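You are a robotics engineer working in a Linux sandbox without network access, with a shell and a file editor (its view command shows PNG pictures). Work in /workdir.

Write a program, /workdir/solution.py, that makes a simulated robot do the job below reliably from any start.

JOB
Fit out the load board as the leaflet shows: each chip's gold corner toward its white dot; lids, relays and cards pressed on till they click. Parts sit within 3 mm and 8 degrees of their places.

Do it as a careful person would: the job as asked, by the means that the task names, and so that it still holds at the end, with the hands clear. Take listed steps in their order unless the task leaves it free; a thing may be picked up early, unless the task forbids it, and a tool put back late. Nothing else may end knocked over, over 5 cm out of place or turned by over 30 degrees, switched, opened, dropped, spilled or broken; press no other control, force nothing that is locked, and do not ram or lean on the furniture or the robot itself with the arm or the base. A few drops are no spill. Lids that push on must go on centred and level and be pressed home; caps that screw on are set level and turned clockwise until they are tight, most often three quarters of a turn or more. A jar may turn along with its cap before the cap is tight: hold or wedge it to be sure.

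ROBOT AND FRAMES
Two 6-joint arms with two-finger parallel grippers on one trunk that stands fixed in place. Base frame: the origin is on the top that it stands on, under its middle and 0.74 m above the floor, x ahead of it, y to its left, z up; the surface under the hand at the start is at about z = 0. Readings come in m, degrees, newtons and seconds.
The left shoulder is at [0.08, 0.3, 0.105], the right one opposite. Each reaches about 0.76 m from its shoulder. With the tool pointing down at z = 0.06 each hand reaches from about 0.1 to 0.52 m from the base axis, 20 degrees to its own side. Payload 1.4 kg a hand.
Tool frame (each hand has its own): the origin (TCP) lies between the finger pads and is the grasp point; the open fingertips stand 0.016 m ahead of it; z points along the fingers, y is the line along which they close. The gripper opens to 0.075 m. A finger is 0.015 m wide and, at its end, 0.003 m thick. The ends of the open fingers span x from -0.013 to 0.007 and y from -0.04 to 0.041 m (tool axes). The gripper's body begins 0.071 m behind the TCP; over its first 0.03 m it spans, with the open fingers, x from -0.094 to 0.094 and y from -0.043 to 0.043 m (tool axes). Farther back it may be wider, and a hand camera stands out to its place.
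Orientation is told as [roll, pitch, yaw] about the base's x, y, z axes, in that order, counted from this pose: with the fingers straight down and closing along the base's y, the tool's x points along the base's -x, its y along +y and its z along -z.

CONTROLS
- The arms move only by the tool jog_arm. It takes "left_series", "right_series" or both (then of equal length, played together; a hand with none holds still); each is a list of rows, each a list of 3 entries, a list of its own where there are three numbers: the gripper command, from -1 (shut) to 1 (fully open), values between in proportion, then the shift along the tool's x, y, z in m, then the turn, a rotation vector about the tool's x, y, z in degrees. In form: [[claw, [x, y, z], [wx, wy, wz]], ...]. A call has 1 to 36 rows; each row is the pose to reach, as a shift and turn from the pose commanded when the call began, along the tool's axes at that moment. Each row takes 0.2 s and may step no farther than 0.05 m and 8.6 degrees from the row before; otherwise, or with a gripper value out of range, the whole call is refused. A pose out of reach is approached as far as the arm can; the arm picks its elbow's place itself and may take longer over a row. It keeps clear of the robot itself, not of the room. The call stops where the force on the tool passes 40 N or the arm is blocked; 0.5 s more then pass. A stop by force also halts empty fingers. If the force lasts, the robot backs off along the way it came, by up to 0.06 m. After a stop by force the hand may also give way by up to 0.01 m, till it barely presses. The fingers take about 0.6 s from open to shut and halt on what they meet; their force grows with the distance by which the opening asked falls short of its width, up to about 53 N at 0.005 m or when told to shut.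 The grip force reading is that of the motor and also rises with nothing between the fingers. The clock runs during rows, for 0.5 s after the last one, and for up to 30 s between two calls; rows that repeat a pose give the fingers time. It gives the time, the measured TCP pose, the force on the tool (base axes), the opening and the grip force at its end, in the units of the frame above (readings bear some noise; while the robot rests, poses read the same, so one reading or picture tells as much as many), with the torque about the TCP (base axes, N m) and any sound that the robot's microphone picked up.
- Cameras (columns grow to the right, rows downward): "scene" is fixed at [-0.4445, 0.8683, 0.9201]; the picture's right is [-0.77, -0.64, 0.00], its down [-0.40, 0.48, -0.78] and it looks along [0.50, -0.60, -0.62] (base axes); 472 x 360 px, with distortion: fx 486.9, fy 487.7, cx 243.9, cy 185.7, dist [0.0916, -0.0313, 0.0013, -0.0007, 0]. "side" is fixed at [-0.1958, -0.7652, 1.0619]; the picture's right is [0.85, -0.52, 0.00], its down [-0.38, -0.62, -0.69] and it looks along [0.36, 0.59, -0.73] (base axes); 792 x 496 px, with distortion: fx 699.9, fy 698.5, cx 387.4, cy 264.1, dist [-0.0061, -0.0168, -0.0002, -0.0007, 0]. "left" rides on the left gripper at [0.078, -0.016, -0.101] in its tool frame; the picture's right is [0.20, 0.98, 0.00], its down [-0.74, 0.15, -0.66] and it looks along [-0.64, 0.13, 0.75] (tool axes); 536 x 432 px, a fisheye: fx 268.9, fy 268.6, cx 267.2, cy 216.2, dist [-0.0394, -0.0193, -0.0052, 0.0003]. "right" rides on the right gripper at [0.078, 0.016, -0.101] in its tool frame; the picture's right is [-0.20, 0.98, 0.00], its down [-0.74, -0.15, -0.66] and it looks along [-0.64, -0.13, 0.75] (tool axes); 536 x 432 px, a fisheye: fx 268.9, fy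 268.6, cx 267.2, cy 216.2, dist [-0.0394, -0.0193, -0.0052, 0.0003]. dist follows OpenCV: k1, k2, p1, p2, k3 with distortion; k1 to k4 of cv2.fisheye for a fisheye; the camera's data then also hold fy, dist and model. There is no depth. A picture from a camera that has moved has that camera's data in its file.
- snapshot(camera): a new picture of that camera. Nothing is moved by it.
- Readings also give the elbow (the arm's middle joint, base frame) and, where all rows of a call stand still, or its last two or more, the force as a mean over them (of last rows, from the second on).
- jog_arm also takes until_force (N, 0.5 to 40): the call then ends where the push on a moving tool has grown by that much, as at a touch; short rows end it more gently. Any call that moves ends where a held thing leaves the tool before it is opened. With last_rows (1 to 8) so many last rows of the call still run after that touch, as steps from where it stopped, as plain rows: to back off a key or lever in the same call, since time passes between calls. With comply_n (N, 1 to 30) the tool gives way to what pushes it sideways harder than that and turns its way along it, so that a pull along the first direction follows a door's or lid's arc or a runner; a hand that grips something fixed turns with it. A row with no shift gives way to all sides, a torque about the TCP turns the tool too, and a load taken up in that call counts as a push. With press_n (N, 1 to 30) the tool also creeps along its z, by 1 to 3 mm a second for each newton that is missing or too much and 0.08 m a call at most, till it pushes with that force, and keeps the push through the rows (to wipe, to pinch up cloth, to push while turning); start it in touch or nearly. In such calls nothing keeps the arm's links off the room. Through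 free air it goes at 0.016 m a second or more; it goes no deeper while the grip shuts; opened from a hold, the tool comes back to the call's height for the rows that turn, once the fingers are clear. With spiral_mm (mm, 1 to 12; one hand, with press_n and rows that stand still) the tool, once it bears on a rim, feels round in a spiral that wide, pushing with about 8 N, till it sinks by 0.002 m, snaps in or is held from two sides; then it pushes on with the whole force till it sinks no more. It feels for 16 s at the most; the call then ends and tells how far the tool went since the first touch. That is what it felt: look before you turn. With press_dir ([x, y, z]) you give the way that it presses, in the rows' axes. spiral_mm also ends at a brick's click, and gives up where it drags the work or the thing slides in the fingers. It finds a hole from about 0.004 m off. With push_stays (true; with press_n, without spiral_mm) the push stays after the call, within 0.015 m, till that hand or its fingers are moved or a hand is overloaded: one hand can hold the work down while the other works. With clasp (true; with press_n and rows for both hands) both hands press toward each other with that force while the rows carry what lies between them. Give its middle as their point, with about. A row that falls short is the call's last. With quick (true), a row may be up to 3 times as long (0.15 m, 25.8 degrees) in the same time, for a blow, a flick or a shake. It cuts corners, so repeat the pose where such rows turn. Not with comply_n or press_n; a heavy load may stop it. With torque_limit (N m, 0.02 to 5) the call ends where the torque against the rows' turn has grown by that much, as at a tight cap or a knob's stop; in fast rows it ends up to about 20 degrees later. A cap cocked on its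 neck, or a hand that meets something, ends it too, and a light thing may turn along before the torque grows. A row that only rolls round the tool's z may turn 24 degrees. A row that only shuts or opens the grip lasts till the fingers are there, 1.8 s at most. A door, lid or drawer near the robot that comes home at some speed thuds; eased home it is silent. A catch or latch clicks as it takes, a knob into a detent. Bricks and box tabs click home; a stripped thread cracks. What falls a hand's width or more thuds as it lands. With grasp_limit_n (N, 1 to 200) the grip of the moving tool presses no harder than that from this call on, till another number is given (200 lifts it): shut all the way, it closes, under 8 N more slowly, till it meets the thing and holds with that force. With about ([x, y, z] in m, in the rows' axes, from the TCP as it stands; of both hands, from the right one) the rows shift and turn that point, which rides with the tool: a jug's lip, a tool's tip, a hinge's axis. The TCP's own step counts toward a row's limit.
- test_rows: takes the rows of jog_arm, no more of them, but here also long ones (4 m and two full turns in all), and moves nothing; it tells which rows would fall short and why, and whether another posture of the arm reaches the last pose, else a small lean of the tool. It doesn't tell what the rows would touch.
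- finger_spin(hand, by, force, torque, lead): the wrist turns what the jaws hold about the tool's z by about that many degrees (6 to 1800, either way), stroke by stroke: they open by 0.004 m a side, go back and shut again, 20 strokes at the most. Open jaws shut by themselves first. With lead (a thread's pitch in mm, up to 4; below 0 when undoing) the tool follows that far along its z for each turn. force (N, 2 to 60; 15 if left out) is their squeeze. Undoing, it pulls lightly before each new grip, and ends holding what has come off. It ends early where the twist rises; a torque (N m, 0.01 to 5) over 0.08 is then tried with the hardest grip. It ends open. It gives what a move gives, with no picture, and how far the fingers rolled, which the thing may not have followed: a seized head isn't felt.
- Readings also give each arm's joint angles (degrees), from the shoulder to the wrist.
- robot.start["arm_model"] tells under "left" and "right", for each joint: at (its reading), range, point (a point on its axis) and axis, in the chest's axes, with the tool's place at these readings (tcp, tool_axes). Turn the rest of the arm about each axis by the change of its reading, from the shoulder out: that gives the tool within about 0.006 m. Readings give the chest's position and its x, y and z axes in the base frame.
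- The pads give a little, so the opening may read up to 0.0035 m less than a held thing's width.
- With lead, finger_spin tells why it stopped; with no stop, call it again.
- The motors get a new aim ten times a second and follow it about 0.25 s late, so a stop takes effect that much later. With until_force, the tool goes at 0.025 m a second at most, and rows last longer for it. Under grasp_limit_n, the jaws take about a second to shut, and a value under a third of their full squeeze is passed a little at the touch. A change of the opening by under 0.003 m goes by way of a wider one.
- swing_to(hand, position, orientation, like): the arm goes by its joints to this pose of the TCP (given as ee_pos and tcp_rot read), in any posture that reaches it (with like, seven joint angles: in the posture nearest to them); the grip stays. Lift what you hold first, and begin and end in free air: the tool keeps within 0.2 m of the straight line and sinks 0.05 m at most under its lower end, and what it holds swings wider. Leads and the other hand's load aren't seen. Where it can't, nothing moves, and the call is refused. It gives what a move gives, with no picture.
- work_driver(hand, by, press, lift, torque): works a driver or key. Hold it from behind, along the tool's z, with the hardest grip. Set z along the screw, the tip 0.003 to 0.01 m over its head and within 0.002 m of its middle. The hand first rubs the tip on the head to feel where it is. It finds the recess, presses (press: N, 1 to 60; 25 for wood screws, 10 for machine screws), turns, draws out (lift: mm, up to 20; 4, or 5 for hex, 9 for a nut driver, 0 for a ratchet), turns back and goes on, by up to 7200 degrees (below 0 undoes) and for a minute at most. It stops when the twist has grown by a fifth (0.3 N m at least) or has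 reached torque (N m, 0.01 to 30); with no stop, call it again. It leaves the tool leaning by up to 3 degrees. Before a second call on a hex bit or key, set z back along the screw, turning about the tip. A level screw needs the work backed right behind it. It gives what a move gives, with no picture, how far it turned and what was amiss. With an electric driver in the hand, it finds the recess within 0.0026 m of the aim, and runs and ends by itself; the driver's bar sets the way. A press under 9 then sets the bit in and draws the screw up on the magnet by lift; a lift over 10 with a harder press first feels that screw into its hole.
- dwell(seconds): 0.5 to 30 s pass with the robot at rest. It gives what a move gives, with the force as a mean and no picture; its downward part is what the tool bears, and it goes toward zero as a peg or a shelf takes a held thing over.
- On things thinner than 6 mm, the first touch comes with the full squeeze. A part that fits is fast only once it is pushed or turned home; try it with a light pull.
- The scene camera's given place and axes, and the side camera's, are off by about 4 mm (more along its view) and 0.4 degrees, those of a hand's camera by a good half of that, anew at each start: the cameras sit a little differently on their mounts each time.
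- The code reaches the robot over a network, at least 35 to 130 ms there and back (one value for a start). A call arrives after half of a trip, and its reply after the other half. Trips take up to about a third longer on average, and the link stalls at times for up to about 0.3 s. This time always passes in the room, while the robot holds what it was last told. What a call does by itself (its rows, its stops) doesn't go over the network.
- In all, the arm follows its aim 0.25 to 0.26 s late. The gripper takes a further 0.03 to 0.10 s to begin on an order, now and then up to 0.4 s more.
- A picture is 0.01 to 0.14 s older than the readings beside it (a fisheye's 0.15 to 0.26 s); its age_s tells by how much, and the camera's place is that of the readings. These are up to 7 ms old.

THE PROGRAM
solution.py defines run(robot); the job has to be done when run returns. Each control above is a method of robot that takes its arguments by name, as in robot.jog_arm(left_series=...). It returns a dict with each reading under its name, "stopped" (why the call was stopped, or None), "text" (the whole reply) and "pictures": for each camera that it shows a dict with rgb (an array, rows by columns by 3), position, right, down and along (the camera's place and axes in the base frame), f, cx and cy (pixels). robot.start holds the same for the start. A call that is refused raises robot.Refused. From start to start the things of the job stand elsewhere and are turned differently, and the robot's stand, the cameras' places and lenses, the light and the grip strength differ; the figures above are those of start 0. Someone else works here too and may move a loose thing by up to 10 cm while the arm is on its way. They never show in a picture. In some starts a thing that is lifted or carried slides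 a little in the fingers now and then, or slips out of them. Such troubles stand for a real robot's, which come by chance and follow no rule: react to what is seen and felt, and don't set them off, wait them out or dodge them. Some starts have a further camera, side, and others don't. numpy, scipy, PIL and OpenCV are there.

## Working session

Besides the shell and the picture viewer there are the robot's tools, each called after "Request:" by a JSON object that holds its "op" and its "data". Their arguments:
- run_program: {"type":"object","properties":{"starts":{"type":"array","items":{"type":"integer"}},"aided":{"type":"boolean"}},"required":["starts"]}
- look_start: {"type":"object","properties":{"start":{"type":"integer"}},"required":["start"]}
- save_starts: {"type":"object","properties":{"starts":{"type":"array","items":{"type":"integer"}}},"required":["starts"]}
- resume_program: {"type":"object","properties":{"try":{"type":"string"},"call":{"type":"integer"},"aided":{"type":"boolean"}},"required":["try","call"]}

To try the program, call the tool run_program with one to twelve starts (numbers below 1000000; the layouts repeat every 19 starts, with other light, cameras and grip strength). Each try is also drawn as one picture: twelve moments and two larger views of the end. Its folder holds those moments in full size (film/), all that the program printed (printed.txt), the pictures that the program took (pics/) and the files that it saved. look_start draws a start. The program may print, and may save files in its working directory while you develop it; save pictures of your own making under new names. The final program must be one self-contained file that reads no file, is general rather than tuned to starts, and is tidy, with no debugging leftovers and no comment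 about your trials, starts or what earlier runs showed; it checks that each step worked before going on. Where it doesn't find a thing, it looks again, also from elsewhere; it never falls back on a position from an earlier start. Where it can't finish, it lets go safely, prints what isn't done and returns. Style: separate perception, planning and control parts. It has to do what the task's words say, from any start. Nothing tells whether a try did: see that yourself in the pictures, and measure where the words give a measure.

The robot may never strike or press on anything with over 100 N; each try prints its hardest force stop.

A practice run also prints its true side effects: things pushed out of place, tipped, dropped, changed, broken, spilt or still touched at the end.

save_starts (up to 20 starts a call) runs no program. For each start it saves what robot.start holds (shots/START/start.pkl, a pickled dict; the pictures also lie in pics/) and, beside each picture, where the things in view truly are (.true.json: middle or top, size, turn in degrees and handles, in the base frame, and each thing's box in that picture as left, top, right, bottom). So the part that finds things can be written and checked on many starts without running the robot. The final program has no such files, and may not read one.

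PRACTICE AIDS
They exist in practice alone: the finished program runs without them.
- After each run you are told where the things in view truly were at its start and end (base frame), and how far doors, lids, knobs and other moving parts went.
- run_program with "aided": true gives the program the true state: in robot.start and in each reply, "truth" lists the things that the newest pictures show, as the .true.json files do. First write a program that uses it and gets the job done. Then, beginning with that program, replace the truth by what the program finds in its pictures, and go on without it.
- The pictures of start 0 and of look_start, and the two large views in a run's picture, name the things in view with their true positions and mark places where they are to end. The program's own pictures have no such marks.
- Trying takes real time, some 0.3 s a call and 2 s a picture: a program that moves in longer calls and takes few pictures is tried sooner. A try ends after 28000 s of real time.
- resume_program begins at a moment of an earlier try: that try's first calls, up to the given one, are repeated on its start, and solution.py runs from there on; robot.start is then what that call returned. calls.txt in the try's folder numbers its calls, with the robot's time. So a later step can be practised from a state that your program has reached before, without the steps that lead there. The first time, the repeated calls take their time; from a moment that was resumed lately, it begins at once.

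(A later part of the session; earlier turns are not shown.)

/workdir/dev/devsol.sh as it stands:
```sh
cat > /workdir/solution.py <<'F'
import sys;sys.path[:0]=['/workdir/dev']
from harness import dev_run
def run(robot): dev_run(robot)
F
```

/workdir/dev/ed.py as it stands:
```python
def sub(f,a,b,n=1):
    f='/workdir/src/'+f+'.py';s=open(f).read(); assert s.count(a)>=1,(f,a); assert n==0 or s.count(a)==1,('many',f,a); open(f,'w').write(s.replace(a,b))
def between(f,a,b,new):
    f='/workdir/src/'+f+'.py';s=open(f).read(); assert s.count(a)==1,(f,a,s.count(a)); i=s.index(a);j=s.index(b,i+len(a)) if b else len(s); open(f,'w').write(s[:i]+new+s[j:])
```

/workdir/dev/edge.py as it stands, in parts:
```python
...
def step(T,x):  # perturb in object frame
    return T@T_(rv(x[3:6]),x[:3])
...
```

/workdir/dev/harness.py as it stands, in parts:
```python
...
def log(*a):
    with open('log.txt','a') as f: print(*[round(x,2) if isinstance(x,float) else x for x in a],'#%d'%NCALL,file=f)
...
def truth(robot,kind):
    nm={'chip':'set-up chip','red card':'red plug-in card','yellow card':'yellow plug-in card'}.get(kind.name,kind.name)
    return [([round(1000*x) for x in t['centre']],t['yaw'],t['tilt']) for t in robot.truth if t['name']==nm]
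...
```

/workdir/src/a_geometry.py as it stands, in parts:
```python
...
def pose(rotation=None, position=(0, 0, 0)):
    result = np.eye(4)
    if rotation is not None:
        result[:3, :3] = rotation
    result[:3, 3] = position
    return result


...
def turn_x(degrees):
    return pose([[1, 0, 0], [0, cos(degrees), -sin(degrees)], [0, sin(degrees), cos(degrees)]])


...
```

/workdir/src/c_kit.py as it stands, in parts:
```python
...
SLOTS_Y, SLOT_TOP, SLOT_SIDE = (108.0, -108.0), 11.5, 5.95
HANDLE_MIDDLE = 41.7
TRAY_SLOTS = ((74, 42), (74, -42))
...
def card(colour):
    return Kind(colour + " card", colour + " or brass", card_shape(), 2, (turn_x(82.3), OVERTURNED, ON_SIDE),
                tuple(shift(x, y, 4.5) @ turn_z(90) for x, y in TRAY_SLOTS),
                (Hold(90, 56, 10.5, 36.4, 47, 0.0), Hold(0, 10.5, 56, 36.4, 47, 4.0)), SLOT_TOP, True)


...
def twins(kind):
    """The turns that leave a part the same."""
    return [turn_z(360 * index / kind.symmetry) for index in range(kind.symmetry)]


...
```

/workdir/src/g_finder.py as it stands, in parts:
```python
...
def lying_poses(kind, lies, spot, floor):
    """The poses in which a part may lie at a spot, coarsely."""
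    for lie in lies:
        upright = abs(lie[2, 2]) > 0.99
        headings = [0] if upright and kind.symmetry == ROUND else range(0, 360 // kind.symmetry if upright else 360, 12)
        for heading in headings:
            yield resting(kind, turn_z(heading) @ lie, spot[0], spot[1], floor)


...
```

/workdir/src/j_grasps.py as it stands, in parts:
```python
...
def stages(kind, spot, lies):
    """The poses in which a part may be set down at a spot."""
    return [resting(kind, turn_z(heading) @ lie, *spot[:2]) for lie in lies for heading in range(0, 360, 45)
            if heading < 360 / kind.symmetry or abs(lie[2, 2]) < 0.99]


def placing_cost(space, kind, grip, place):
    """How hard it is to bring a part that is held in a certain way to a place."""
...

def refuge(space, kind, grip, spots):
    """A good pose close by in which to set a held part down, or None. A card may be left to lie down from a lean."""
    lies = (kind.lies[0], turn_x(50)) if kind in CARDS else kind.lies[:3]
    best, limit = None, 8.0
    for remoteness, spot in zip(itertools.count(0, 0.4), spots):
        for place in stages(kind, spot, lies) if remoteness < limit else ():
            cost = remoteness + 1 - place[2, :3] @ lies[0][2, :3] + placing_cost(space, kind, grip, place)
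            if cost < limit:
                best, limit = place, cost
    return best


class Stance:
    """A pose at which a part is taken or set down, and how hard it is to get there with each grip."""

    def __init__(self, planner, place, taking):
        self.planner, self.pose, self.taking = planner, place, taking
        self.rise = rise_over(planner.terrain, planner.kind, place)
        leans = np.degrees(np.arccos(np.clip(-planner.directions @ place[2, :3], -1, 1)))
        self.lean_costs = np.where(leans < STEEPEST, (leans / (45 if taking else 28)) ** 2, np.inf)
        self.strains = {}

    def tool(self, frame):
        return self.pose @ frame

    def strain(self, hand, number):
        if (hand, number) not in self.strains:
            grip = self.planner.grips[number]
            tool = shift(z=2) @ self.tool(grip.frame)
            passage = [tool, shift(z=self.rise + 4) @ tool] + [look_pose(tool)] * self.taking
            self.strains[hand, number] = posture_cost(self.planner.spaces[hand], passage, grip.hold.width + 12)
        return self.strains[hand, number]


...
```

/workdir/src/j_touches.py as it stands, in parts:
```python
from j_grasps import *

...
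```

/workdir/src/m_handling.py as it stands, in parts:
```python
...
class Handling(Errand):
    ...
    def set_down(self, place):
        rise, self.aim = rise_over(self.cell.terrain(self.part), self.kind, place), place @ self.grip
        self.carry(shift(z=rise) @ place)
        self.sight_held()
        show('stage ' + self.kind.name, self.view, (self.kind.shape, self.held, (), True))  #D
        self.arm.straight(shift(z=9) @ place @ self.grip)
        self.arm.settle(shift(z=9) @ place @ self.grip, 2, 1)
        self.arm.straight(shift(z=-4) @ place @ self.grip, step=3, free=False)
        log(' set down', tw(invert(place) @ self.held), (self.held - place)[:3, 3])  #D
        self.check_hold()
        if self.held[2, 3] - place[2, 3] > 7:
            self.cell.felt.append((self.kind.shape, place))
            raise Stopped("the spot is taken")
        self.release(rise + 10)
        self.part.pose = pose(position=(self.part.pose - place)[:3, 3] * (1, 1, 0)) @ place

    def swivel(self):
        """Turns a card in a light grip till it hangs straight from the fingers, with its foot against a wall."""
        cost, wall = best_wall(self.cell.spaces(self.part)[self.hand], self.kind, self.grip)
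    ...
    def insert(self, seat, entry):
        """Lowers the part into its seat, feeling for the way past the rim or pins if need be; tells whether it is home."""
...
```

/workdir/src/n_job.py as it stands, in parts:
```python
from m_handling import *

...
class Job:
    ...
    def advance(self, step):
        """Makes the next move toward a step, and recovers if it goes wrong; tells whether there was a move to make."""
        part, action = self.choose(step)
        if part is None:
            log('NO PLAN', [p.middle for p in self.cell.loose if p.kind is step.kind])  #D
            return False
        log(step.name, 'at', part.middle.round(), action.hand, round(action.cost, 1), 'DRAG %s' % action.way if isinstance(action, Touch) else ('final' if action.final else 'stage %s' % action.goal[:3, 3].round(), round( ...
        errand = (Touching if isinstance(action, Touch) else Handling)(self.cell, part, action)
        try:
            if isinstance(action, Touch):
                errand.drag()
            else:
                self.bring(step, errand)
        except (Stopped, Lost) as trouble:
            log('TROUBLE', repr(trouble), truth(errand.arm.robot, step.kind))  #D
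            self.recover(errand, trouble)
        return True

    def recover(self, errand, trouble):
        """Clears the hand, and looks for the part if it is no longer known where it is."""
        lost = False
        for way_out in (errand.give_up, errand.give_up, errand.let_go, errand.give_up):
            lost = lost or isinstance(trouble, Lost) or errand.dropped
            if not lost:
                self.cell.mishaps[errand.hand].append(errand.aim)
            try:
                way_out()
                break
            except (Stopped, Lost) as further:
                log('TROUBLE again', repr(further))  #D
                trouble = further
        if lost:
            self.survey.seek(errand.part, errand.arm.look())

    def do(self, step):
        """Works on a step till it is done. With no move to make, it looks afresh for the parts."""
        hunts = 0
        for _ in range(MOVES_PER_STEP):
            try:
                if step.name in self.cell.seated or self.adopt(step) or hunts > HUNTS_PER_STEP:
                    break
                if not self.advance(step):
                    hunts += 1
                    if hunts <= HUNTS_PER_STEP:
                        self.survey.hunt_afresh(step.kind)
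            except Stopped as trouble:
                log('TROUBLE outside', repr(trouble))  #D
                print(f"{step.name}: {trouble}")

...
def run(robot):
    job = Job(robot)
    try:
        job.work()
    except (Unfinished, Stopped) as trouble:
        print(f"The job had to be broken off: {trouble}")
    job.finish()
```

```bash
cd /workdir/dev; cat > /tmp/e.py <<'F'
from ed import *
between('j_grasps','def refuge(','class Stance:','''def refuge(space, kind, grip, spots):
    """A good pose close by in which to set a held part down, or None. A card may be left to lie down from a lean."""
    lies = dict(enumerate(kind.lies[:3]))
    if kind in CARDS:
        lies = {(CARD_LEAN - abs(lean)) / 15 + (lean < 0) / 10: turn_x(lean) for lean in (CARD_LEAN, -CARD_LEAN, 50, -50, 35, -35)}
    best, limit = None, 10.0
    for remoteness, spot in zip(itertools.count(0, 0.4), spots):
        for drawback, lie in lies.items():
            for place in stages(kind, spot, [lie]) if remoteness + drawback < limit else ():
                cost = remoteness + drawback + placing_cost(space, kind, grip, place)
                if cost < limit:
                    best, limit = place, cost
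    return best


def settled(kind, place):
    """The pose that a part takes when it is let go on the table: a leaning card lies down about its foot."""
    if kind not in CARDS:
        return place
    place = max((place @ twin for twin in twins(kind)), key=lambda twin: twin[2, 1])
    return place @ turn_x(CARD_LEAN - np.degrees(np.arctan2(place[2, 1], place[2, 2])))


''')
sub('c_kit','HANDLE_MIDDLE = 41.7','HANDLE_MIDDLE, CARD_LEAN = 41.7, 82.3')
sub('c_kit','(turn_x(82.3), OVERTURNED','(turn_x(CARD_LEAN), OVERTURNED')
sub('m_handling','''        self.part.pose = pose(position=(self.part.pose - place)[:3, 3] * (1, 1, 0)) @ place
''','''        self.part.pose = pose(position=(self.part.pose - place)[:3, 3] * (1, 1, 0)) @ place
        if place[2, 3] < TRAY_TOP / 4:
            self.part.pose = settled(self.kind, self.part.pose)
''')
sub('n_job','''        except (Stopped, Lost) as trouble:
            log('TROUBLE', repr(trouble), truth(errand.arm.robot, step.kind))  #D''','''        except Exception as trouble:
            log('TROUBLE', why(trouble), truth(errand.arm.robot, step.kind))  #D''')
sub('n_job','''            except (Stopped, Lost) as further:
                log('TROUBLE again', repr(further))  #D''','''            except Exception as further:
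                log('TROUBLE again', why(further))  #D''')
sub('n_job','''            except Stopped as trouble:
                log('TROUBLE outside', repr(trouble))  #D''','''            except Exception as trouble:
                log('TROUBLE outside', why(trouble))  #D''')
sub('n_job','''    except (Unfinished, Stopped) as trouble:''','''    except Exception as trouble:''')
F
cat ed.py; python - <<'F'
import sys;sys.path.insert(0,'/workdir/dev');exec(open('/tmp/e.py').read())
F
cat >> harness.py <<'F'
def why(e):
    import traceback
    return repr(e) if isinstance(e,(Stopped,Lost)) else 'BUG '+''.join(traceback.format_exception(e))
builtins.why=why
F
cd ..; python dev/r1.py | grep -v route; grep -n "PLAY\|SAG" src/*.py | head
```

```text
def sub(f,a,b,n=1):
    f='/workdir/src/'+f+'.py';s=open(f).read(); assert s.count(a)>=1,(f,a); assert n==0 or s.count(a)==1,('many',f,a); open(f,'w').write(s.replace(a,b))
def between(f,a,b,new):
    f='/workdir/src/'+f+'.py';s=open(f).read(); assert s.count(a)==1,(f,a,s.count(a)); i=s.index(a);j=s.index(b,i+len(a)) if b else len(s); open(f,'w').write(s[:i]+new+s[j:])
028_start21_13 7 (array([ 173., -128.,    1.]), 28) 16 0.2
028_start21_13 0 (array([ 400., -177.,    1.]), 35) 16 0.2
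028_start21_13 -7 (array([ 400., -182.,    1.]), 42) 16 0.2
028_start21_13 -7 (array([ 173., -128.,    1.]), 28) 16 0.2
028_start21_13 0 (array([ 400., -177.,    1.]), 35) 16 0.2
028_start21_13 7 (array([ 400., -182.,    1.]), 42) 16 0.2
028_start24_13 7 (array([412., 377.,   1.]), 28) 16 0.2
028_start24_13 0 (array([412., 377.,   1.]), 35) 16 0.2
028_start24_13 -7 (array([412., 377.,   1.]), 28) 16 0.2
028_start24_13 -7 (array([412., 377.,   1.]), 28) 16 0.2
028_start24_13 0 (array([412., 377.,   1.]), 35) 16 0.2
028_start24_13 7 (array([422., 354.,   1.]), 28) 16 0.2
028_start33_13 7 (array([400., 327.,   1.]), 28) 16 0.2
028_start33_13 0 (array([400., 353.,   1.]), 35) 16 0.2
028_start33_13 -7 (array([400., 353.,   1.]), 28) 16 0.2
028_start33_13 -7 (array([400., 353.,   1.]), 28) 16 0.2
028_start33_13 0 (array([400., 353.,   1.]), 35) 16 0.2
028_start33_13 7 (array([410., 330.,   1.]), 28) 16 0.2
028_start36_13 7 (array([412., 279.,   1.]), 28) 16 0.2
028_start36_13 0 (array([412., 279.,   1.]), 35) 16 0.2
028_start36_13 -7 (array([412., 305.,   1.]), 28) 16 0.2
028_start36_13 -7 (array([412., 305.,   1.]), 28) 16 0.2
028_start36_13 0 (array([412., 305.,   1.]), 35) 16 0.2
028_start36_13 7 (array([412., 279.,   1.]), 28) 16 0.2
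028_start32_13 7 (array([410., -66.,   1.]), 28) 16 0.2
028_start32_13 0 (array([400., -43.,   1.]), 35) 16 0.3
028_start32_13 -7 (array([400., -43.,   1.]), 28) 16 0.1
028_start32_13 -7 (array([410., -66.,   1.]), 28) 16 0.2
028_start32_13 0 (array([410., -66.,   1.]), 35) 16 0.2
028_start32_13 7 (array([410., -66.,   1.]), 28) 16 0.2
src/e_calibration.py:9:MOUNT, OFFSETS, SAG, PLAY, BASE = slice(0, 6), slice(6, 12), slice(12, 16), 16, slice(17, 23)
src/k_arm.py:10:JOINT_PLAY = np.array([0.1, 0, 0, 0, 0, 0])
src/k_arm.py:61:        return self.readings - JOINT_PLAY * self.swing_side
src/k_arm.py:69:        self.swing_side = np.clip(self.swing_side + (readings[0] - self.readings[0]) / JOINT_PLAY[0], -1, 1)
src/k_arm.py:111:            ahead = joints + JOINT_PLAY * directions + self.lag.expected(directions, joints - start)
```

```bash
cd /workdir/dev; python - <<'F'
from ed import *
sub('m_handling','''        self.part.pose = pose(position=(self.part.pose - place)[:3, 3] * (1, 1, 0)) @ place
        if place[2, 3] < TRAY_TOP / 4:
            self.part.pose = settled(self.kind, self.part.pose)
''','''        self.part.pose = settled(self.kind, pose(position=(self.part.pose - place)[:3, 3] * (1, 1, 0)) @ place)
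''')
sub('j_grasps','''    """The pose that a part takes when it is let go on the table: a leaning card lies down about its foot."""
    if kind not in CARDS:
''','''    """The pose that a part takes when it is let go: a card with its foot on the table lies down."""
    if kind not in CARDS or place[2, 3] > 3:
''')
sub('j_grasps','''        lies = {(CARD_LEAN - abs(lean)) / 15 + (lean < 0) / 10: turn_x(lean) for lean in (CARD_LEAN, -CARD_LEAN, 50, -50, 35, -35)}
''','''        lies = [((CARD_LEAN - lean) / 15, turn_x(side * lean)) for lean in (CARD_LEAN, 50, 35) for side in (1, -1)]
''')
sub('j_grasps','lies = dict(enumerate(kind.lies[:3]))','lies = list(enumerate(kind.lies[:3]))')
sub('j_grasps','in lies.items():','in lies:')
F
cd ..; python dev/r1.py | grep -v route | head -4; sed -n 1,40p src/e_calibration.py; sh dev/devsol.sh
```

```text
028_start21_13 7 (array([ 173., -128.,    1.]), 28) 16 0.2
028_start21_13 0 (array([ 400., -177.,    1.]), 35) 16 0.2
028_start21_13 -7 (array([ 400., -182.,    1.]), 42) 16 0.2
028_start21_13 -7 (array([ 173., -128.,    1.]), 28) 16 0.2
from d_view import *


# ======================================================================================================================
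# Perception: where the hands truly are
# ======================================================================================================================

# An arm's errors: camera mount (a twist), joint offsets, sag of four joints, play of the first joint, base (a twist).
MOUNT, OFFSETS, SAG, PLAY, BASE = slice(0, 6), slice(6, 12), slice(12, 16), 16, slice(17, 23)
ERROR_MEANS = np.array([0.0] * 12 + [0.3, 0.05, 0.65, -0.5] + [-0.1] + [0, 0, 0, 0, -0.8, 0])
ERROR_SPREADS = np.array([1.8, 1.6, 3.0, 0.25, 0.25, 0.25] + [0.6, 0.7, 1.0, 2.6, 2.2, 2.6] + [0.3, 0.6, 0.5, 0.4] + [0.05]
                         + [8, 8, 2.5, 0.3, 0.4, 0.01])
BOARD_SPREADS = np.array([20, 20, 0.08])
POSE_NOISE = np.array([0.3, 0.3, 0.3, 0.08, 0.08, 0.08]) * TWIST_UNITS

Sighting = namedtuple("Sighting", "hand joints swing_side seen weights")


def error_basis(joints, swing_side):
    """How the joints' offsets, sag and play add to their readings."""
    lean = sum(joints[1:4]) - 180
    pitch_load, roll_load = -sin(lean) * cos(joints[4]), sin(joints[4]) * cos(lean)
    elbow_load = sin(joints[1] + joints[2] - FOREARM_BEND) + 0.3 * pitch_load
    loads = (sin(joints[1]) + 0.6 * elbow_load, elbow_load, pitch_load, roll_load)
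    return np.c_[np.eye(6), np.eye(6)[:, 1:5] * loads, np.eye(6)[:, 0] * swing_side]


def whitening(information, extra_covariance):
    covariance = np.linalg.inv(information + 1e-6 * np.eye(6)) + extra_covariance
    return np.linalg.inv(np.linalg.cholesky((covariance + covariance.T) / 2))


class Calibration:
    """Learns both arms' errors, and the board's place, from pictures of the board and of the fingers."""

    def __init__(self, mounts):
        self.given_mounts = mounts
        self.errors = {hand: ERROR_MEANS.copy() for hand in SIDES}
        self.columns = {hand: slice(index * len(ERROR_MEANS), (index + 1) * len(ERROR_MEANS))
                        for index, hand in enumerate(SIDES)}
```

Request:
{"op": "run_program", "data": {"starts": [42,46,49,50,53,56,51,55], "aided": true}}

```text
start 42: the simulator could not run this start; take another

start 46: the simulator could not run this start; take another

start 49: the simulator could not run this start; take another

start 50: the simulator could not run this start; take another

start 53: the simulator could not run this start; take another

start 56: the simulator could not run this start; take another

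start 51: the simulator could not run this start; take another

start 55: the simulator could not run this start; take another
```

```bash
cd /workdir; ls -lt runs | head -12; cat solution.py; df -h /workdir /tmp | cat; du -sh ck runs; free -m; ps aux --sort=-%mem | head -5
```

```text
total 284
drwxr-xr-x 4 agent agent  4096 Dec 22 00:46 030_start32
drwxr-xr-x 4 agent agent  4096 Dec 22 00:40 029_start32
drwxr-xr-x 4 agent agent  4096 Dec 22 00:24 028_start32
drwxr-xr-x 4 agent agent  4096 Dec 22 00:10 028_start24
drwxr-xr-x 4 agent agent 12288 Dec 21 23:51 028_start21
drwxr-xr-x 4 agent agent 12288 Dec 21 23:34 028_start36
drwxr-xr-x 4 agent agent  4096 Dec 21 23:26 028_start33
drwxr-xr-x 4 agent agent  4096 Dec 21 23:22 028_start19
drwxr-xr-x 4 agent agent  4096 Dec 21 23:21 028_start28
drwxr-xr-x 4 agent agent  4096 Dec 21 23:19 028_start25
drwxr-xr-x 2 agent agent  4096 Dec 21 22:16 027_start7
import sys;sys.path[:0]=['/workdir/dev']
from harness import dev_run
def run(robot): dev_run(robot)
Filesystem      Size  Used Avail Use% Mounted on
/dev/vda        252G  4.6G   77G   6% /
/dev/vda        252G  4.6G   77G   6% /
1.4G	ck
940M	runs
               total        used        free      shared  buff/cache   available
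Mem:            3984         371        3405          13         443        3613
Swap:              0           0           0
USER       PID %CPU %MEM    VSZ   RSS TTY      STAT START   TIME COMMAND
root         1  0.6  0.3  68896 14104 ?        S<Ll Dec21   1:01 /process_api --firecracker-init --addr 0.0.0.0:2024 --max-ws-buffer-size 32768 --block-local-connections --log-vsock-port 5002 --control-vsock-port 5001 --listen-vsock-port 2024 --tcp-readiness-only --auth-required
agent     1067  0.0  0.1   5904  4884 ?        Ss   Dec21   0:00 bash /dev/fd/3
agent     3218  0.0  0.1   7112  4244 ?        R    01:02   0:00 ps aux --sort=-%mem
```

Request:
{"op": "run_program", "data": {"starts": [61], "aided": true}}

```text
start 61: the program ran to its end; ended at 810 s after 493 calls; force stops 0; side effects: none; picture: runs/032_start61/film.png
truly, at the start (base frame, m): contact block middle [0.318, 0.576, 0.009], turned 15.0 degrees; chip nest middle [0.431, 0.678, 0.007], turned -105.0 degrees; set-up chip middle [0.297, 0.142, 0.025], turned -90.0 degrees; heat sink middle [0.167, 0.495, 0.014], turned -83.0 degrees; contact block middle [0.212, 0.755, 0.009], turned -62.0 degrees; chip nest middle [0.325, 0.771, 0.007], turned -95.0 degrees; set-up chip middle [0.297, 0.094, 0.025], turned 0.0 degrees; heat sink middle [0.533, 0.119, 0.014], turned -48.0 degrees; socket lid middle [0.426, 0.768, 0.005], turned 41.0 degrees; socket lid middle [0.108, 0.597, 0.005], turned -86.0 degrees; orange relay middle [0.414, 0.417, 0.015], turned 79.0 degrees; white relay middle [0.131, 0.112, 0.015], turned 115.0 degrees; orange relay middle [0.188, 0.034, 0.011], turned 73.0 degrees; orange relay middle [0.084, 0.144, 0.015], turned 24.0 degrees; red plug-in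 card middle [0.431, -0.017, 0.004], turned -115.0 degrees; yellow plug-in card middle [0.292, -0.012, 0.004], turned 114.0 degrees
truly, at the end (base frame, m): contact block middle [0.264, 0.419, 0.022], turned -90.0 degrees; chip nest middle [0.264, 0.419, 0.03], turned 90.0 degrees; set-up chip middle [0.263, 0.42, 0.033], turned -90.0 degrees; heat sink middle [0.264, 0.419, 0.049], turned -82.0 degrees; contact block middle [0.264, 0.331, 0.022], turned -90.0 degrees; chip nest middle [0.264, 0.331, 0.03], turned 90.0 degrees; set-up chip middle [0.264, 0.332, 0.033], turned -90.0 degrees; heat sink middle [0.264, 0.331, 0.049], turned -47.0 degrees; socket lid middle [0.264, 0.331, 0.041], turned -90.0 degrees; socket lid middle [0.264, 0.419, 0.041], turned -90.0 degrees; orange relay middle [0.33, 0.356, 0.029], turned -90.0 degrees; white relay middle [0.33, 0.394, 0.03], turned 90.0 degrees; orange relay middle [0.33, 0.318, 0.029], turned -91.0 degrees; orange relay middle [0.33, 0.432, 0.029], turned 90.0 degrees; red plug-in card middle [0.29, 0.484, 0.04], turned 90.0 degrees; yellow plug-in card middle [0.29, 0.267, 0.04], turned -90.0 degrees
The board is fitted out.
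```

```bash
cd /workdir; cat dev/dg.py; python dev/dg.py 032 | cut -c1-200
```

```text
import sys,glob,re
for d in sorted(sum([glob.glob(f'/workdir/runs/{a}*') for a in sys.argv[1:]],[])):
    try: L=open(d+'/log.txt').read().split('\n')
    except FileNotFoundError: continue
    out=[];cur='';last=0;fl=[]
    for l in L:
        n=int(l.split('#')[-1]) if '#' in l else 0
        if l.startswith("CK"):
            out.append(f"{l.split()[1][:2]}:{n-last}{''.join(fl)}");last=n;fl=[];cpu=l.split('cpu')[1].split()[0]
        elif l.startswith('TROUBLE') or l.startswith('NO PLAN'): fl.append(f' <{re.sub("TROUBLE |Stopped|Lost|the ","",l)[:60]}>')
        elif l.startswith('  spiral'): fl.append('@')
        elif 'DRAG' in l: fl.append('D')
        elif "('stage" in l: fl.append('s')
        elif "('final" in l: fl.append('f')
        elif l.startswith(' top press'): fl.append('T')
        elif l.startswith(' SEAT'):
            q=float(re.search(r' (\d\.\d+) \[',l).group(1)) if re.search(r' (\d\.\d+) \[',l) else 0
            if q<1.95: fl.append(f'(q{q})')
        elif l.startswith('  tilt'):
            t=float(l.split()[1]);fl.append(f'w{t:.0f}')
    print(d.split('/')[-1],'cpu',cpu if out else '',' '.join(out),''.join(fl))
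032_start61 cpu 101 su:44 0:23f 1:20f 2:21f 3:30s <('chip nest is not where it was seen') [([264, 419, 30], 90.>f 4:19f 5:21f 6:25f 7:36sf 8:23f 9:26f 10:41f@ 11:23f 12:23f 13:41sf 14:49sfw-4 15:27fw-
```

Request:
{"op": "run_program", "data": {"starts": [46,49,50,53,56,51,55], "aided": true}}

```text
start 46: the program ran to its end; ended at 951 s after 503 calls; force stops 0; side effects: none; picture: runs/033_start46/film.png
truly, at the start (base frame, m): contact block middle [0.067, 0.144, 0.009], turned -144.0 degrees; chip nest middle [0.352, 0.153, 0.007], turned 66.0 degrees; set-up chip middle [0.297, -0.358, 0.025], turned -90.0 degrees; heat sink middle [0.379, 0.051, 0.014], turned 111.0 degrees; contact block middle [0.268, 0.221, 0.009], turned -56.0 degrees; chip nest middle [0.135, 0.057, 0.007], turned 154.0 degrees; set-up chip middle [0.297, -0.406, 0.025], turned 0.0 degrees; heat sink middle [0.184, -0.223, 0.014], turned 149.0 degrees; socket lid middle [0.255, 0.064, 0.005], turned 118.0 degrees; socket lid middle [0.498, 0.12, 0.005], turned 131.0 degrees; orange relay middle [0.162, -0.508, 0.015], turned 148.0 degrees; white relay middle [0.432, -0.097, 0.015], turned -31.0 degrees; orange relay middle [0.415, -0.222, 0.015], turned 73.0 degrees; orange relay middle [0.171, -0.281, 0.015], turned -138.0 degrees; red plug-in card middle [0.466, -0.501, 0.004], turned 6.0 degrees; yellow plug-in card middle [0.371, -0.512, 0.004], turned -105.0 degrees
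truly, at the end (base frame, m): contact block middle [0.264, -0.169, 0.022], turned 90.0 degrees; chip nest middle [0.264, -0.169, 0.03], turned 90.0 degrees; set-up chip middle [0.264, -0.082, 0.033], turned -90.0 degrees; heat sink middle [0.264, -0.169, 0.049], turned 110.0 degrees; contact block middle [0.264, -0.081, 0.022], turned -90.0 degrees; chip nest middle [0.264, -0.081, 0.03], turned 90.0 degrees; set-up chip middle [0.264, -0.169, 0.033], turned -90.0 degrees; heat sink middle [0.264, -0.081, 0.049], turned 150.0 degrees; socket lid middle [0.264, -0.081, 0.041], turned 90.0 degrees; socket lid middle [0.264, -0.169, 0.041], turned 90.0 degrees; orange relay middle [0.33, -0.068, 0.029], turned -90.0 degrees; white relay middle [0.33, -0.106, 0.029], turned -90.0 degrees; orange relay middle [0.33, -0.144, 0.029], turned 90.0 degrees; orange relay middle [0.33, -0.182, 0.029], turned -90.0 degrees; red plug-in card middle [0.29, -0.017, 0.04], turned 90.0 degrees; yellow plug-in card middle [0.29, -0.233, 0.039], turned -90.0 degrees
The board is fitted out.

start 49: the program ran to its end; ended at 2244 s after 911 calls; force stops 0; side effects: none; picture: runs/033_start49/film.png
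truly, at the start (base frame, m): contact block middle [0.094, 0.113, 0.009], turned 125.0 degrees; chip nest middle [0.237, 0.229, 0.007], turned 49.0 degrees; set-up chip middle [0.297, -0.258, 0.025], turned -90.0 degrees; heat sink middle [0.45, 0.048, 0.014], turned -96.0 degrees; contact block middle [0.45, 0.179, 0.009], turned -120.0 degrees; chip nest middle [0.337, 0.212, 0.007], turned 85.0 degrees; set-up chip middle [0.297, -0.306, 0.025], turned 0.0 degrees; heat sink middle [0.185, -0.365, 0.014], turned 157.0 degrees; socket lid middle [0.306, 0.362, 0.005], turned 161.0 degrees; socket lid middle [0.586, 0.313, 0.005], turned -107.0 degrees; orange relay middle [0.178, 0.034, 0.015], turned -18.0 degrees; white relay middle [0.036, -0.149, 0.015], turned -167.0 degrees; orange relay middle [0.443, -0.165, 0.015], turned -54.0 degrees; orange relay middle [0.554, -0.291, 0.015], turned 62.0 degrees; red plug-in card middle [0.131, -0.18, 0.004], turned 8.0 degrees; yellow plug-in card middle [0.416, -0.074, 0.004], turned -172.0 degrees
truly, at the end (base frame, m): contact block middle [0.264, 0.019, 0.022], turned -90.0 degrees; chip nest middle [0.264, 0.019, 0.03], turned 90.0 degrees; set-up chip middle [0.264, 0.018, 0.033], turned -90.0 degrees; heat sink middle [0.264, -0.069, 0.049], turned -96.0 degrees; contact block middle [0.264, -0.069, 0.022], turned 90.0 degrees; chip nest middle [0.264, -0.069, 0.03], turned 90.0 degrees; set-up chip middle [0.264, -0.069, 0.033], turned -90.0 degrees; heat sink middle [0.264, 0.019, 0.049], turned 157.0 degrees; socket lid middle [0.264, 0.019, 0.041], turned 90.0 degrees; socket lid middle [0.264, -0.069, 0.041], turned -90.0 degrees; orange relay middle [0.33, 0.032, 0.029], turned -90.0 degrees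; white relay middle [0.181, -0.156, 0.008], turned -165.0 degrees; orange relay middle [0.33, -0.044, 0.03], turned -90.0 degrees; orange relay middle [0.33, -0.082, 0.03], turned 90.0 degrees; red plug-in card middle [0.29, 0.083, 0.04], turned -90.0 degrees; yellow plug-in card middle [0.29, -0.133, 0.04], turned 90.0 degrees
Not done: white relay in K2

start 50: the program ran to its end; ended at 963 s after 536 calls; force stops 0; side effects: none; picture: runs/033_start50/film.png
truly, at the start (base frame, m): contact block middle [0.064, 0.133, 0.009], turned 110.0 degrees; chip nest middle [0.1, 0.506, 0.007], turned -102.0 degrees; set-up chip middle [0.247, -0.008, 0.025], turned -90.0 degrees; heat sink middle [0.41, 0.032, 0.014], turned 128.0 degrees; contact block middle [0.261, 0.501, 0.009], turned 100.0 degrees; chip nest middle [0.279, 0.613, 0.007], turned 163.0 degrees; set-up chip middle [0.247, -0.056, 0.025], turned 0.0 degrees; heat sink middle [0.237, -0.144, 0.014], turned 78.0 degrees; socket lid middle [0.404, 0.284, 0.005], turned -87.0 degrees; socket lid middle [0.374, 0.425, 0.005], turned -115.0 degrees; orange relay middle [0.223, 0.387, 0.015], turned 139.0 degrees; white relay middle [0.346, 0.232, 0.015], turned 32.0 degrees; orange relay middle [0.287, -0.15, 0.015], turned -90.0 degrees; orange relay middle [0.513, -0.099, 0.015], turned 80.0 degrees; red plug-in card middle [0.139, 0.003, 0.004], turned 18.0 degrees; yellow plug-in card middle [0.061, -0.135, 0.004], turned -138.0 degrees
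truly, at the end (base frame, m): contact block middle [0.214, 0.181, 0.022], turned 90.0 degrees; chip nest middle [0.214, 0.269, 0.03], turned 90.0 degrees; set-up chip middle [0.214, 0.182, 0.033], turned -90.0 degrees; heat sink middle [0.214, 0.269, 0.049], turned 159.0 degrees; contact block middle [0.214, 0.269, 0.022], turned 90.0 degrees; chip nest middle [0.214, 0.181, 0.03], turned 90.0 degrees; set-up chip middle [0.214, 0.269, 0.033], turned -90.0 degrees; heat sink middle [0.214, 0.181, 0.049], turned 79.0 degrees; socket lid middle [0.214, 0.181, 0.041], turned 90.0 degrees; socket lid middle [0.214, 0.269, 0.041], turned 90.0 degrees; orange relay middle [0.28, 0.282, 0.029], turned 90.0 degrees; white relay middle [0.28, 0.244, 0.03], turned 90.0 degrees; orange relay middle [0.28, 0.205, 0.03], turned -90.0 degrees; orange relay middle [0.28, 0.168, 0.029], turned 89.0 degrees; red plug-in card middle [0.24, 0.333, 0.041], turned -90.0 degrees; yellow plug-in card middle [0.24, 0.117, 0.039], turned -90.0 degrees
The board is fitted out.

start 53: the program ran to its end; ended at 862 s after 462 calls; force stops 0; side effects: none; picture: runs/033_start53/film.png
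truly, at the start (base frame, m): contact block middle [0.422, 0.163, 0.009], turned -61.0 degrees; chip nest middle [0.4, 0.551, 0.007], turned 117.0 degrees; set-up chip middle [0.297, -0.058, 0.025], turned -90.0 degrees; heat sink middle [0.136, 0.059, 0.014], turned -21.0 degrees; contact block middle [0.492, 0.422, 0.009], turned -138.0 degrees; chip nest middle [0.081, 0.153, 0.007], turned 16.0 degrees; set-up chip middle [0.297, -0.106, 0.025], turned 0.0 degrees; heat sink middle [0.299, 0.016, 0.014], turned 69.0 degrees; socket lid middle [0.317, 0.412, 0.005], turned 122.0 degrees; socket lid middle [0.196, 0.485, 0.005], turned -162.0 degrees; orange relay middle [0.167, 0.226, 0.015], turned -21.0 degrees; white relay middle [0.437, -0.071, 0.015], turned 85.0 degrees; orange relay middle [0.423, -0.211, 0.015], turned 25.0 degrees; orange relay middle [0.423, 0.055, 0.015], turned -173.0 degrees; red plug-in card middle [0.019, -0.163, 0.004], turned 83.0 degrees; yellow plug-in card middle [0.099, -0.023, 0.004], turned -32.0 degrees
truly, at the end (base frame, m): contact block middle [0.264, 0.131, 0.022], turned -90.0 degrees; chip nest middle [0.264, 0.219, 0.03], turned 90.0 degrees; set-up chip middle [0.263, 0.219, 0.033], turned -90.0 degrees; heat sink middle [0.264, 0.219, 0.049], turned -22.0 degrees; contact block middle [0.264, 0.219, 0.022], turned 90.0 degrees; chip nest middle [0.264, 0.131, 0.03], turned -90.0 degrees; set-up chip middle [0.264, 0.131, 0.033], turned -91.0 degrees; heat sink middle [0.264, 0.131, 0.049], turned 68.0 degrees; socket lid middle [0.264, 0.131, 0.041], turned 90.0 degrees; socket lid middle [0.264, 0.219, 0.041], turned 90.0 degrees; orange relay middle [0.33, 0.232, 0.031], turned 90.0 degrees; white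 relay middle [0.33, 0.194, 0.03], turned 90.0 degrees; orange relay middle [0.33, 0.118, 0.029], turned 90.0 degrees; orange relay middle [0.33, 0.156, 0.03], turned -90.0 degrees; red plug-in card middle [0.29, 0.283, 0.04], turned -90.0 degrees; yellow plug-in card middle [0.29, 0.067, 0.04], turned -90.0 degrees
The board is fitted out.

start 56: the program ran to its end; ended at 963 s after 541 calls; force stops 0; side effects: none; picture: runs/033_start56/film.png
truly, at the start (base frame, m): contact block middle [0.375, 0.221, 0.009], turned -13.0 degrees; chip nest middle [0.275, 0.196, 0.007], turned -158.0 degrees; set-up chip middle [0.297, -0.258, 0.025], turned -90.0 degrees; heat sink middle [0.438, -0.062, 0.014], turned 131.0 degrees; contact block middle [0.136, 0.037, 0.009], turned 72.0 degrees; chip nest middle [0.169, 0.275, 0.007], turned 113.0 degrees; set-up chip middle [0.297, -0.306, 0.025], turned 0.0 degrees; heat sink middle [0.2, -0.388, 0.014], turned -98.0 degrees; socket lid middle [0.356, 0.326, 0.005], turned 169.0 degrees; socket lid middle [0.418, 0.137, 0.005], turned -141.0 degrees; orange relay middle [0.113, -0.088, 0.015], turned -141.0 degrees; white relay middle [0.179, -0.182, 0.015], turned 25.0 degrees; orange relay middle [0.389, -0.025, 0.015], turned 67.0 degrees; orange relay middle [0.528, -0.304, 0.015], turned -50.0 degrees; red plug-in card middle [0.49, -0.381, 0.004], turned 162.0 degrees; yellow plug-in card middle [0.282, -0.382, 0.012], turned 62.0 degrees
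truly, at the end (base frame, m): contact block middle [0.264, 0.019, 0.022], turned -90.0 degrees; chip nest middle [0.264, 0.019, 0.03], turned -90.0 degrees; set-up chip middle [0.263, 0.019, 0.033], turned -90.0 degrees; heat sink middle [0.264, -0.069, 0.049], turned 131.0 degrees; contact block middle [0.264, -0.069, 0.022], turned 90.0 degrees; chip nest middle [0.264, -0.069, 0.03], turned 90.0 degrees; set-up chip middle [0.264, -0.07, 0.033], turned -90.0 degrees; heat sink middle [0.264, 0.019, 0.049], turned -98.0 degrees; socket lid middle [0.264, 0.019, 0.041], turned 90.0 degrees; socket lid middle [0.264, -0.069, 0.041], turned 90.0 degrees; orange relay middle [0.33, -0.044, 0.029], turned -90.0 degrees; white relay middle [0.33, -0.006, 0.029], turned -90.0 degrees; orange relay middle [0.33, 0.032, 0.029], turned 90.0 degrees; orange relay middle [0.33, -0.082, 0.03], turned -89.0 degrees; red plug-in card middle [0.29, 0.083, 0.04], turned -90.0 degrees; yellow plug-in card middle [0.29, -0.133, 0.04], turned 90.0 degrees
The board is fitted out.

start 51: the program ran to its end; ended at 1867 s after 950 calls; force stops 0; side effects: none; picture: runs/033_start51/film.png
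truly, at the start (base frame, m): contact block middle [0.422, -0.011, 0.009], turned 119.0 degrees; chip nest middle [0.495, 0.229, 0.007], turned 139.0 degrees; set-up chip middle [0.297, -0.308, 0.025], turned -90.0 degrees; heat sink middle [0.427, -0.116, 0.014], turned -152.0 degrees; contact block middle [0.159, 0.101, 0.009], turned 148.0 degrees; chip nest middle [0.308, 0.131, 0.007], turned 114.0 degrees; set-up chip middle [0.297, -0.356, 0.025], turned 0.0 degrees; heat sink middle [0.403, -0.487, 0.014], turned -164.0 degrees; socket lid middle [0.375, 0.348, 0.005], turned -55.0 degrees; socket lid middle [0.136, -0.128, 0.005], turned -111.0 degrees; orange relay middle [0.399, -0.197, 0.015], turned 1.0 degrees; white relay middle [0.107, -0.382, 0.015], turned 56.0 degrees; orange relay middle [0.438, -0.178, 0.015], turned 80.0 degrees; orange relay middle [0.132, -0.247, 0.015], turned 72.0 degrees; red plug-in card middle [0.467, -0.374, 0.004], turned -167.0 degrees; yellow plug-in card middle [0.293, -0.474, 0.004], turned 71.0 degrees
truly, at the end (base frame, m): contact block middle [0.264, -0.119, 0.022], turned 90.0 degrees; chip nest middle [0.264, -0.119, 0.03], turned -90.0 degrees; heat sink middle [0.264, -0.119, 0.049], turned -152.0 degrees; contact block middle [0.264, -0.031, 0.022], turned 90.0 degrees; chip nest middle [0.264, -0.031, 0.03], turned 90.0 degrees; heat sink middle [0.264, -0.031, 0.049], turned -163.0 degrees; socket lid middle [0.264, -0.119, 0.041], turned -90.0 degrees; socket lid middle [0.264, -0.031, 0.041], turned 90.0 degrees; orange relay middle [0.33, -0.018, 0.029], turned -90.0 degrees; white relay middle [0.328, -0.057, 0.037], turned 90.0 degrees; orange relay middle [0.33, -0.094, 0.03], turned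 90.0 degrees; orange relay middle [0.33, -0.132, 0.029], turned -90.0 degrees; red plug-in card middle [0.29, 0.033, 0.04], turned -90.0 degrees; yellow plug-in card middle [0.29, -0.183, 0.04], turned 90.0 degrees; guide bush middle [0.269, -0.537, 0.028], turned -90.0 degrees; guide bush middle [0.269, -0.579, 0.028], turned -90.0 degrees
The board is fitted out.

start 55: the program ran to its end; ended at 794 s after 489 calls; force stops 0; side effects: none; picture: runs/033_start55/film.png
truly, at the start (base frame, m): contact block middle [0.417, 0.363, 0.009], turned 115.0 degrees; chip nest middle [0.226, 0.694, 0.007], turned 41.0 degrees; set-up chip middle [0.289, 0.128, 0.025], turned -89.0 degrees; heat sink middle [0.267, -0.03, 0.014], turned 11.0 degrees; contact block middle [0.112, 0.688, 0.009], turned 141.0 degrees; chip nest middle [0.143, 0.538, 0.007], turned 170.0 degrees; set-up chip middle [0.29, 0.08, 0.025], turned 1.0 degrees; heat sink middle [0.39, 0.201, 0.014], turned 37.0 degrees; socket lid middle [0.431, 0.562, 0.005], turned 64.0 degrees; socket lid middle [0.13, 0.426, 0.005], turned 21.0 degrees; orange relay middle [0.447, 0.086, 0.011], turned 51.0 degrees; white relay middle [0.433, 0.151, 0.008], turned 76.0 degrees; orange relay middle [0.163, 0.157, 0.015], turned -111.0 degrees; orange relay middle [0.157, 0.34, 0.015], turned -106.0 degrees; red plug-in card middle [0.195, 0.015, 0.004], turned -163.0 degrees; yellow plug-in card middle [0.511, 0.058, 0.004], turned 148.0 degrees
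truly, at the end (base frame, m): contact block middle [0.264, 0.331, 0.022], turned 90.0 degrees; chip nest middle [0.264, 0.331, 0.03], turned -90.0 degrees; set-up chip middle [0.263, 0.332, 0.033], turned -90.0 degrees; heat sink middle [0.264, 0.331, 0.049], turned 40.0 degrees; contact block middle [0.264, 0.419, 0.022], turned 90.0 degrees; chip nest middle [0.264, 0.419, 0.03], turned 90.0 degrees; set-up chip middle [0.263, 0.419, 0.033], turned -90.0 degrees; heat sink middle [0.264, 0.418, 0.049], turned 36.0 degrees; socket lid middle [0.264, 0.331, 0.041], turned -90.0 degrees; socket lid middle [0.264, 0.419, 0.041], turned -90.0 degrees; orange relay middle [0.33, 0.318, 0.029], turned -91.0 degrees; white relay middle [0.33, 0.394, 0.029], turned 90.0 degrees; orange relay middle [0.33, 0.432, 0.029], turned -90.0 degrees; orange relay middle [0.33, 0.356, 0.029], turned -90.0 degrees; red plug-in card middle [0.29, 0.484, 0.04], turned 90.0 degrees; yellow plug-in card middle [0.29, 0.268, 0.039], turned -90.0 degrees
The board is fitted out.
```

```bash
cd /workdir; python dev/dg.py 033 | cut -c1-1500; grep -l BUG runs/033*/log.txt
```

```text
033_start46 cpu 137 su:50 0:24f 1:27f 2:21f 3:21f 4:26f 5:37sf 6:24f 7:27f(q1.58) 8:25f 9:33f@ 10:21f 11:25f 12:23f 13:26f 14:35fw-5 15:57sfw-14@ 
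033_start49 cpu 1293 su:49 0:24f 1:23f 2:22f 3:25f 4:25f 5:38sf 6:28f@ 7:29f 8:48f@ 9:23f 10:49f@@ 11:246f@@TT(q0.0)(q0.92)(q0.87) <('white relay does not sit in its seat') [([303, -17, 23], ->s <NO PLAN [array([327.77, -20.39,   7.9 ])] #495>ss <('stopped in row 6 (left hand): held thing left tool; comman>s <('white relay is not where it was seen') [([180, -153, 8], ->f <('white relay is not where it was seen') [([180, -153, 8], ->Ds <('white relay is not where it was seen') [([180, -153, 8], ->sDs <('white relay is not where it was seen') [([180, -153, 8], ->fD 12:30f 13:29f@ 14:121sfw-39 <('there is no room to stand card up') [([287, 117, 38], 89.0> <again ('spot is taken') #728> <again ('spot is taken') #734>fsDssfw-10 15:48sfw-7 11:53f <('white relay is not where it was seen') [([181, -156, 8], ->s <('fingers missed part') [([181, -156, 8], -165.0, 90)] #872>sDDDDDDsDDDs 
033_start50 cpu 145 su:54 0:29f <('contact block is not where it was seen') [([64, 133, 9], 1>f 1:20f 2:20f 3:19f 4:21f 5:17f 6:24f 7:25f 8:22f 9:21f 10:22f 11:23f@ 12:89f@@T 13:32f 14:50sfw-1 15:47Dfw-11 
033_start51 cpu 282 su:50 0:22f 1:21f 2:30f <('chip nest is not where it was seen') [([495, 229, 7], 139.>f 3:27f(q1.72) 4:24f 5:34sf 6:21f 7:24f 8:24f 9:22f 10:22f 11:226Df <('white relay is not where it was seen') [([121, -391, 8], 5>ssf <('part has turned in fingers') [([333, -57, 43], -90.0, 167)>ffssf@@@ <('part does not go in') [([330, -52, 40], -89.0, 173)] #472>f <('part has turned in fingers') [([332, -56, 53], -89.0, 166)>fsf <('part has turned in fingers') [([330, -60, 47], 91.0, 179)]> 12:77f@@T 13:42sf 14:146fw-24w-7 <('no clear way') [([288, -198, 62], -90.0, 5)] #692>ffw-10 <('no clear way') [([287, -199, 62], -90.0, 10)] #721>ffw-7 <('no clear way') [([289, -197, 64], -90.0, 5)] #750>ssfw-7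 15:32fw-5 11:105f@@TT(q1.79) 
033_start53 cpu 123 su:54 0:24f 1:20f 2:21f 3:20f 4:22f 5:26f 6:20f 7:21f 8:21f 9:26f 10:23f@ 11:21f 12:30f 13:24f 14:53sfw-2@ 15:35fw0@ 
033_start55 cpu 106 su:47 0:24f 1:21f 2:22f 3:18f 4:20f 5:27f 6:23f 7:25f 8:27f 9:21f 10:25f 11:54ssf 12:25f 13:41sf 14:33fw-6 15:35fw-5 
033_start56 cpu 130 su:52 0:22f 1:23f 2:20f 3:22f 4:21f 5:33sf 6:26f 7:23f 8:19f 9:23f 10:24f 11:24f 12:25f 13:91f@@@ <('part does not go in') [([330, -44, 29], -90.0, 1), ([330, >f 14:47sfw-4 15:45sfw-6 
```

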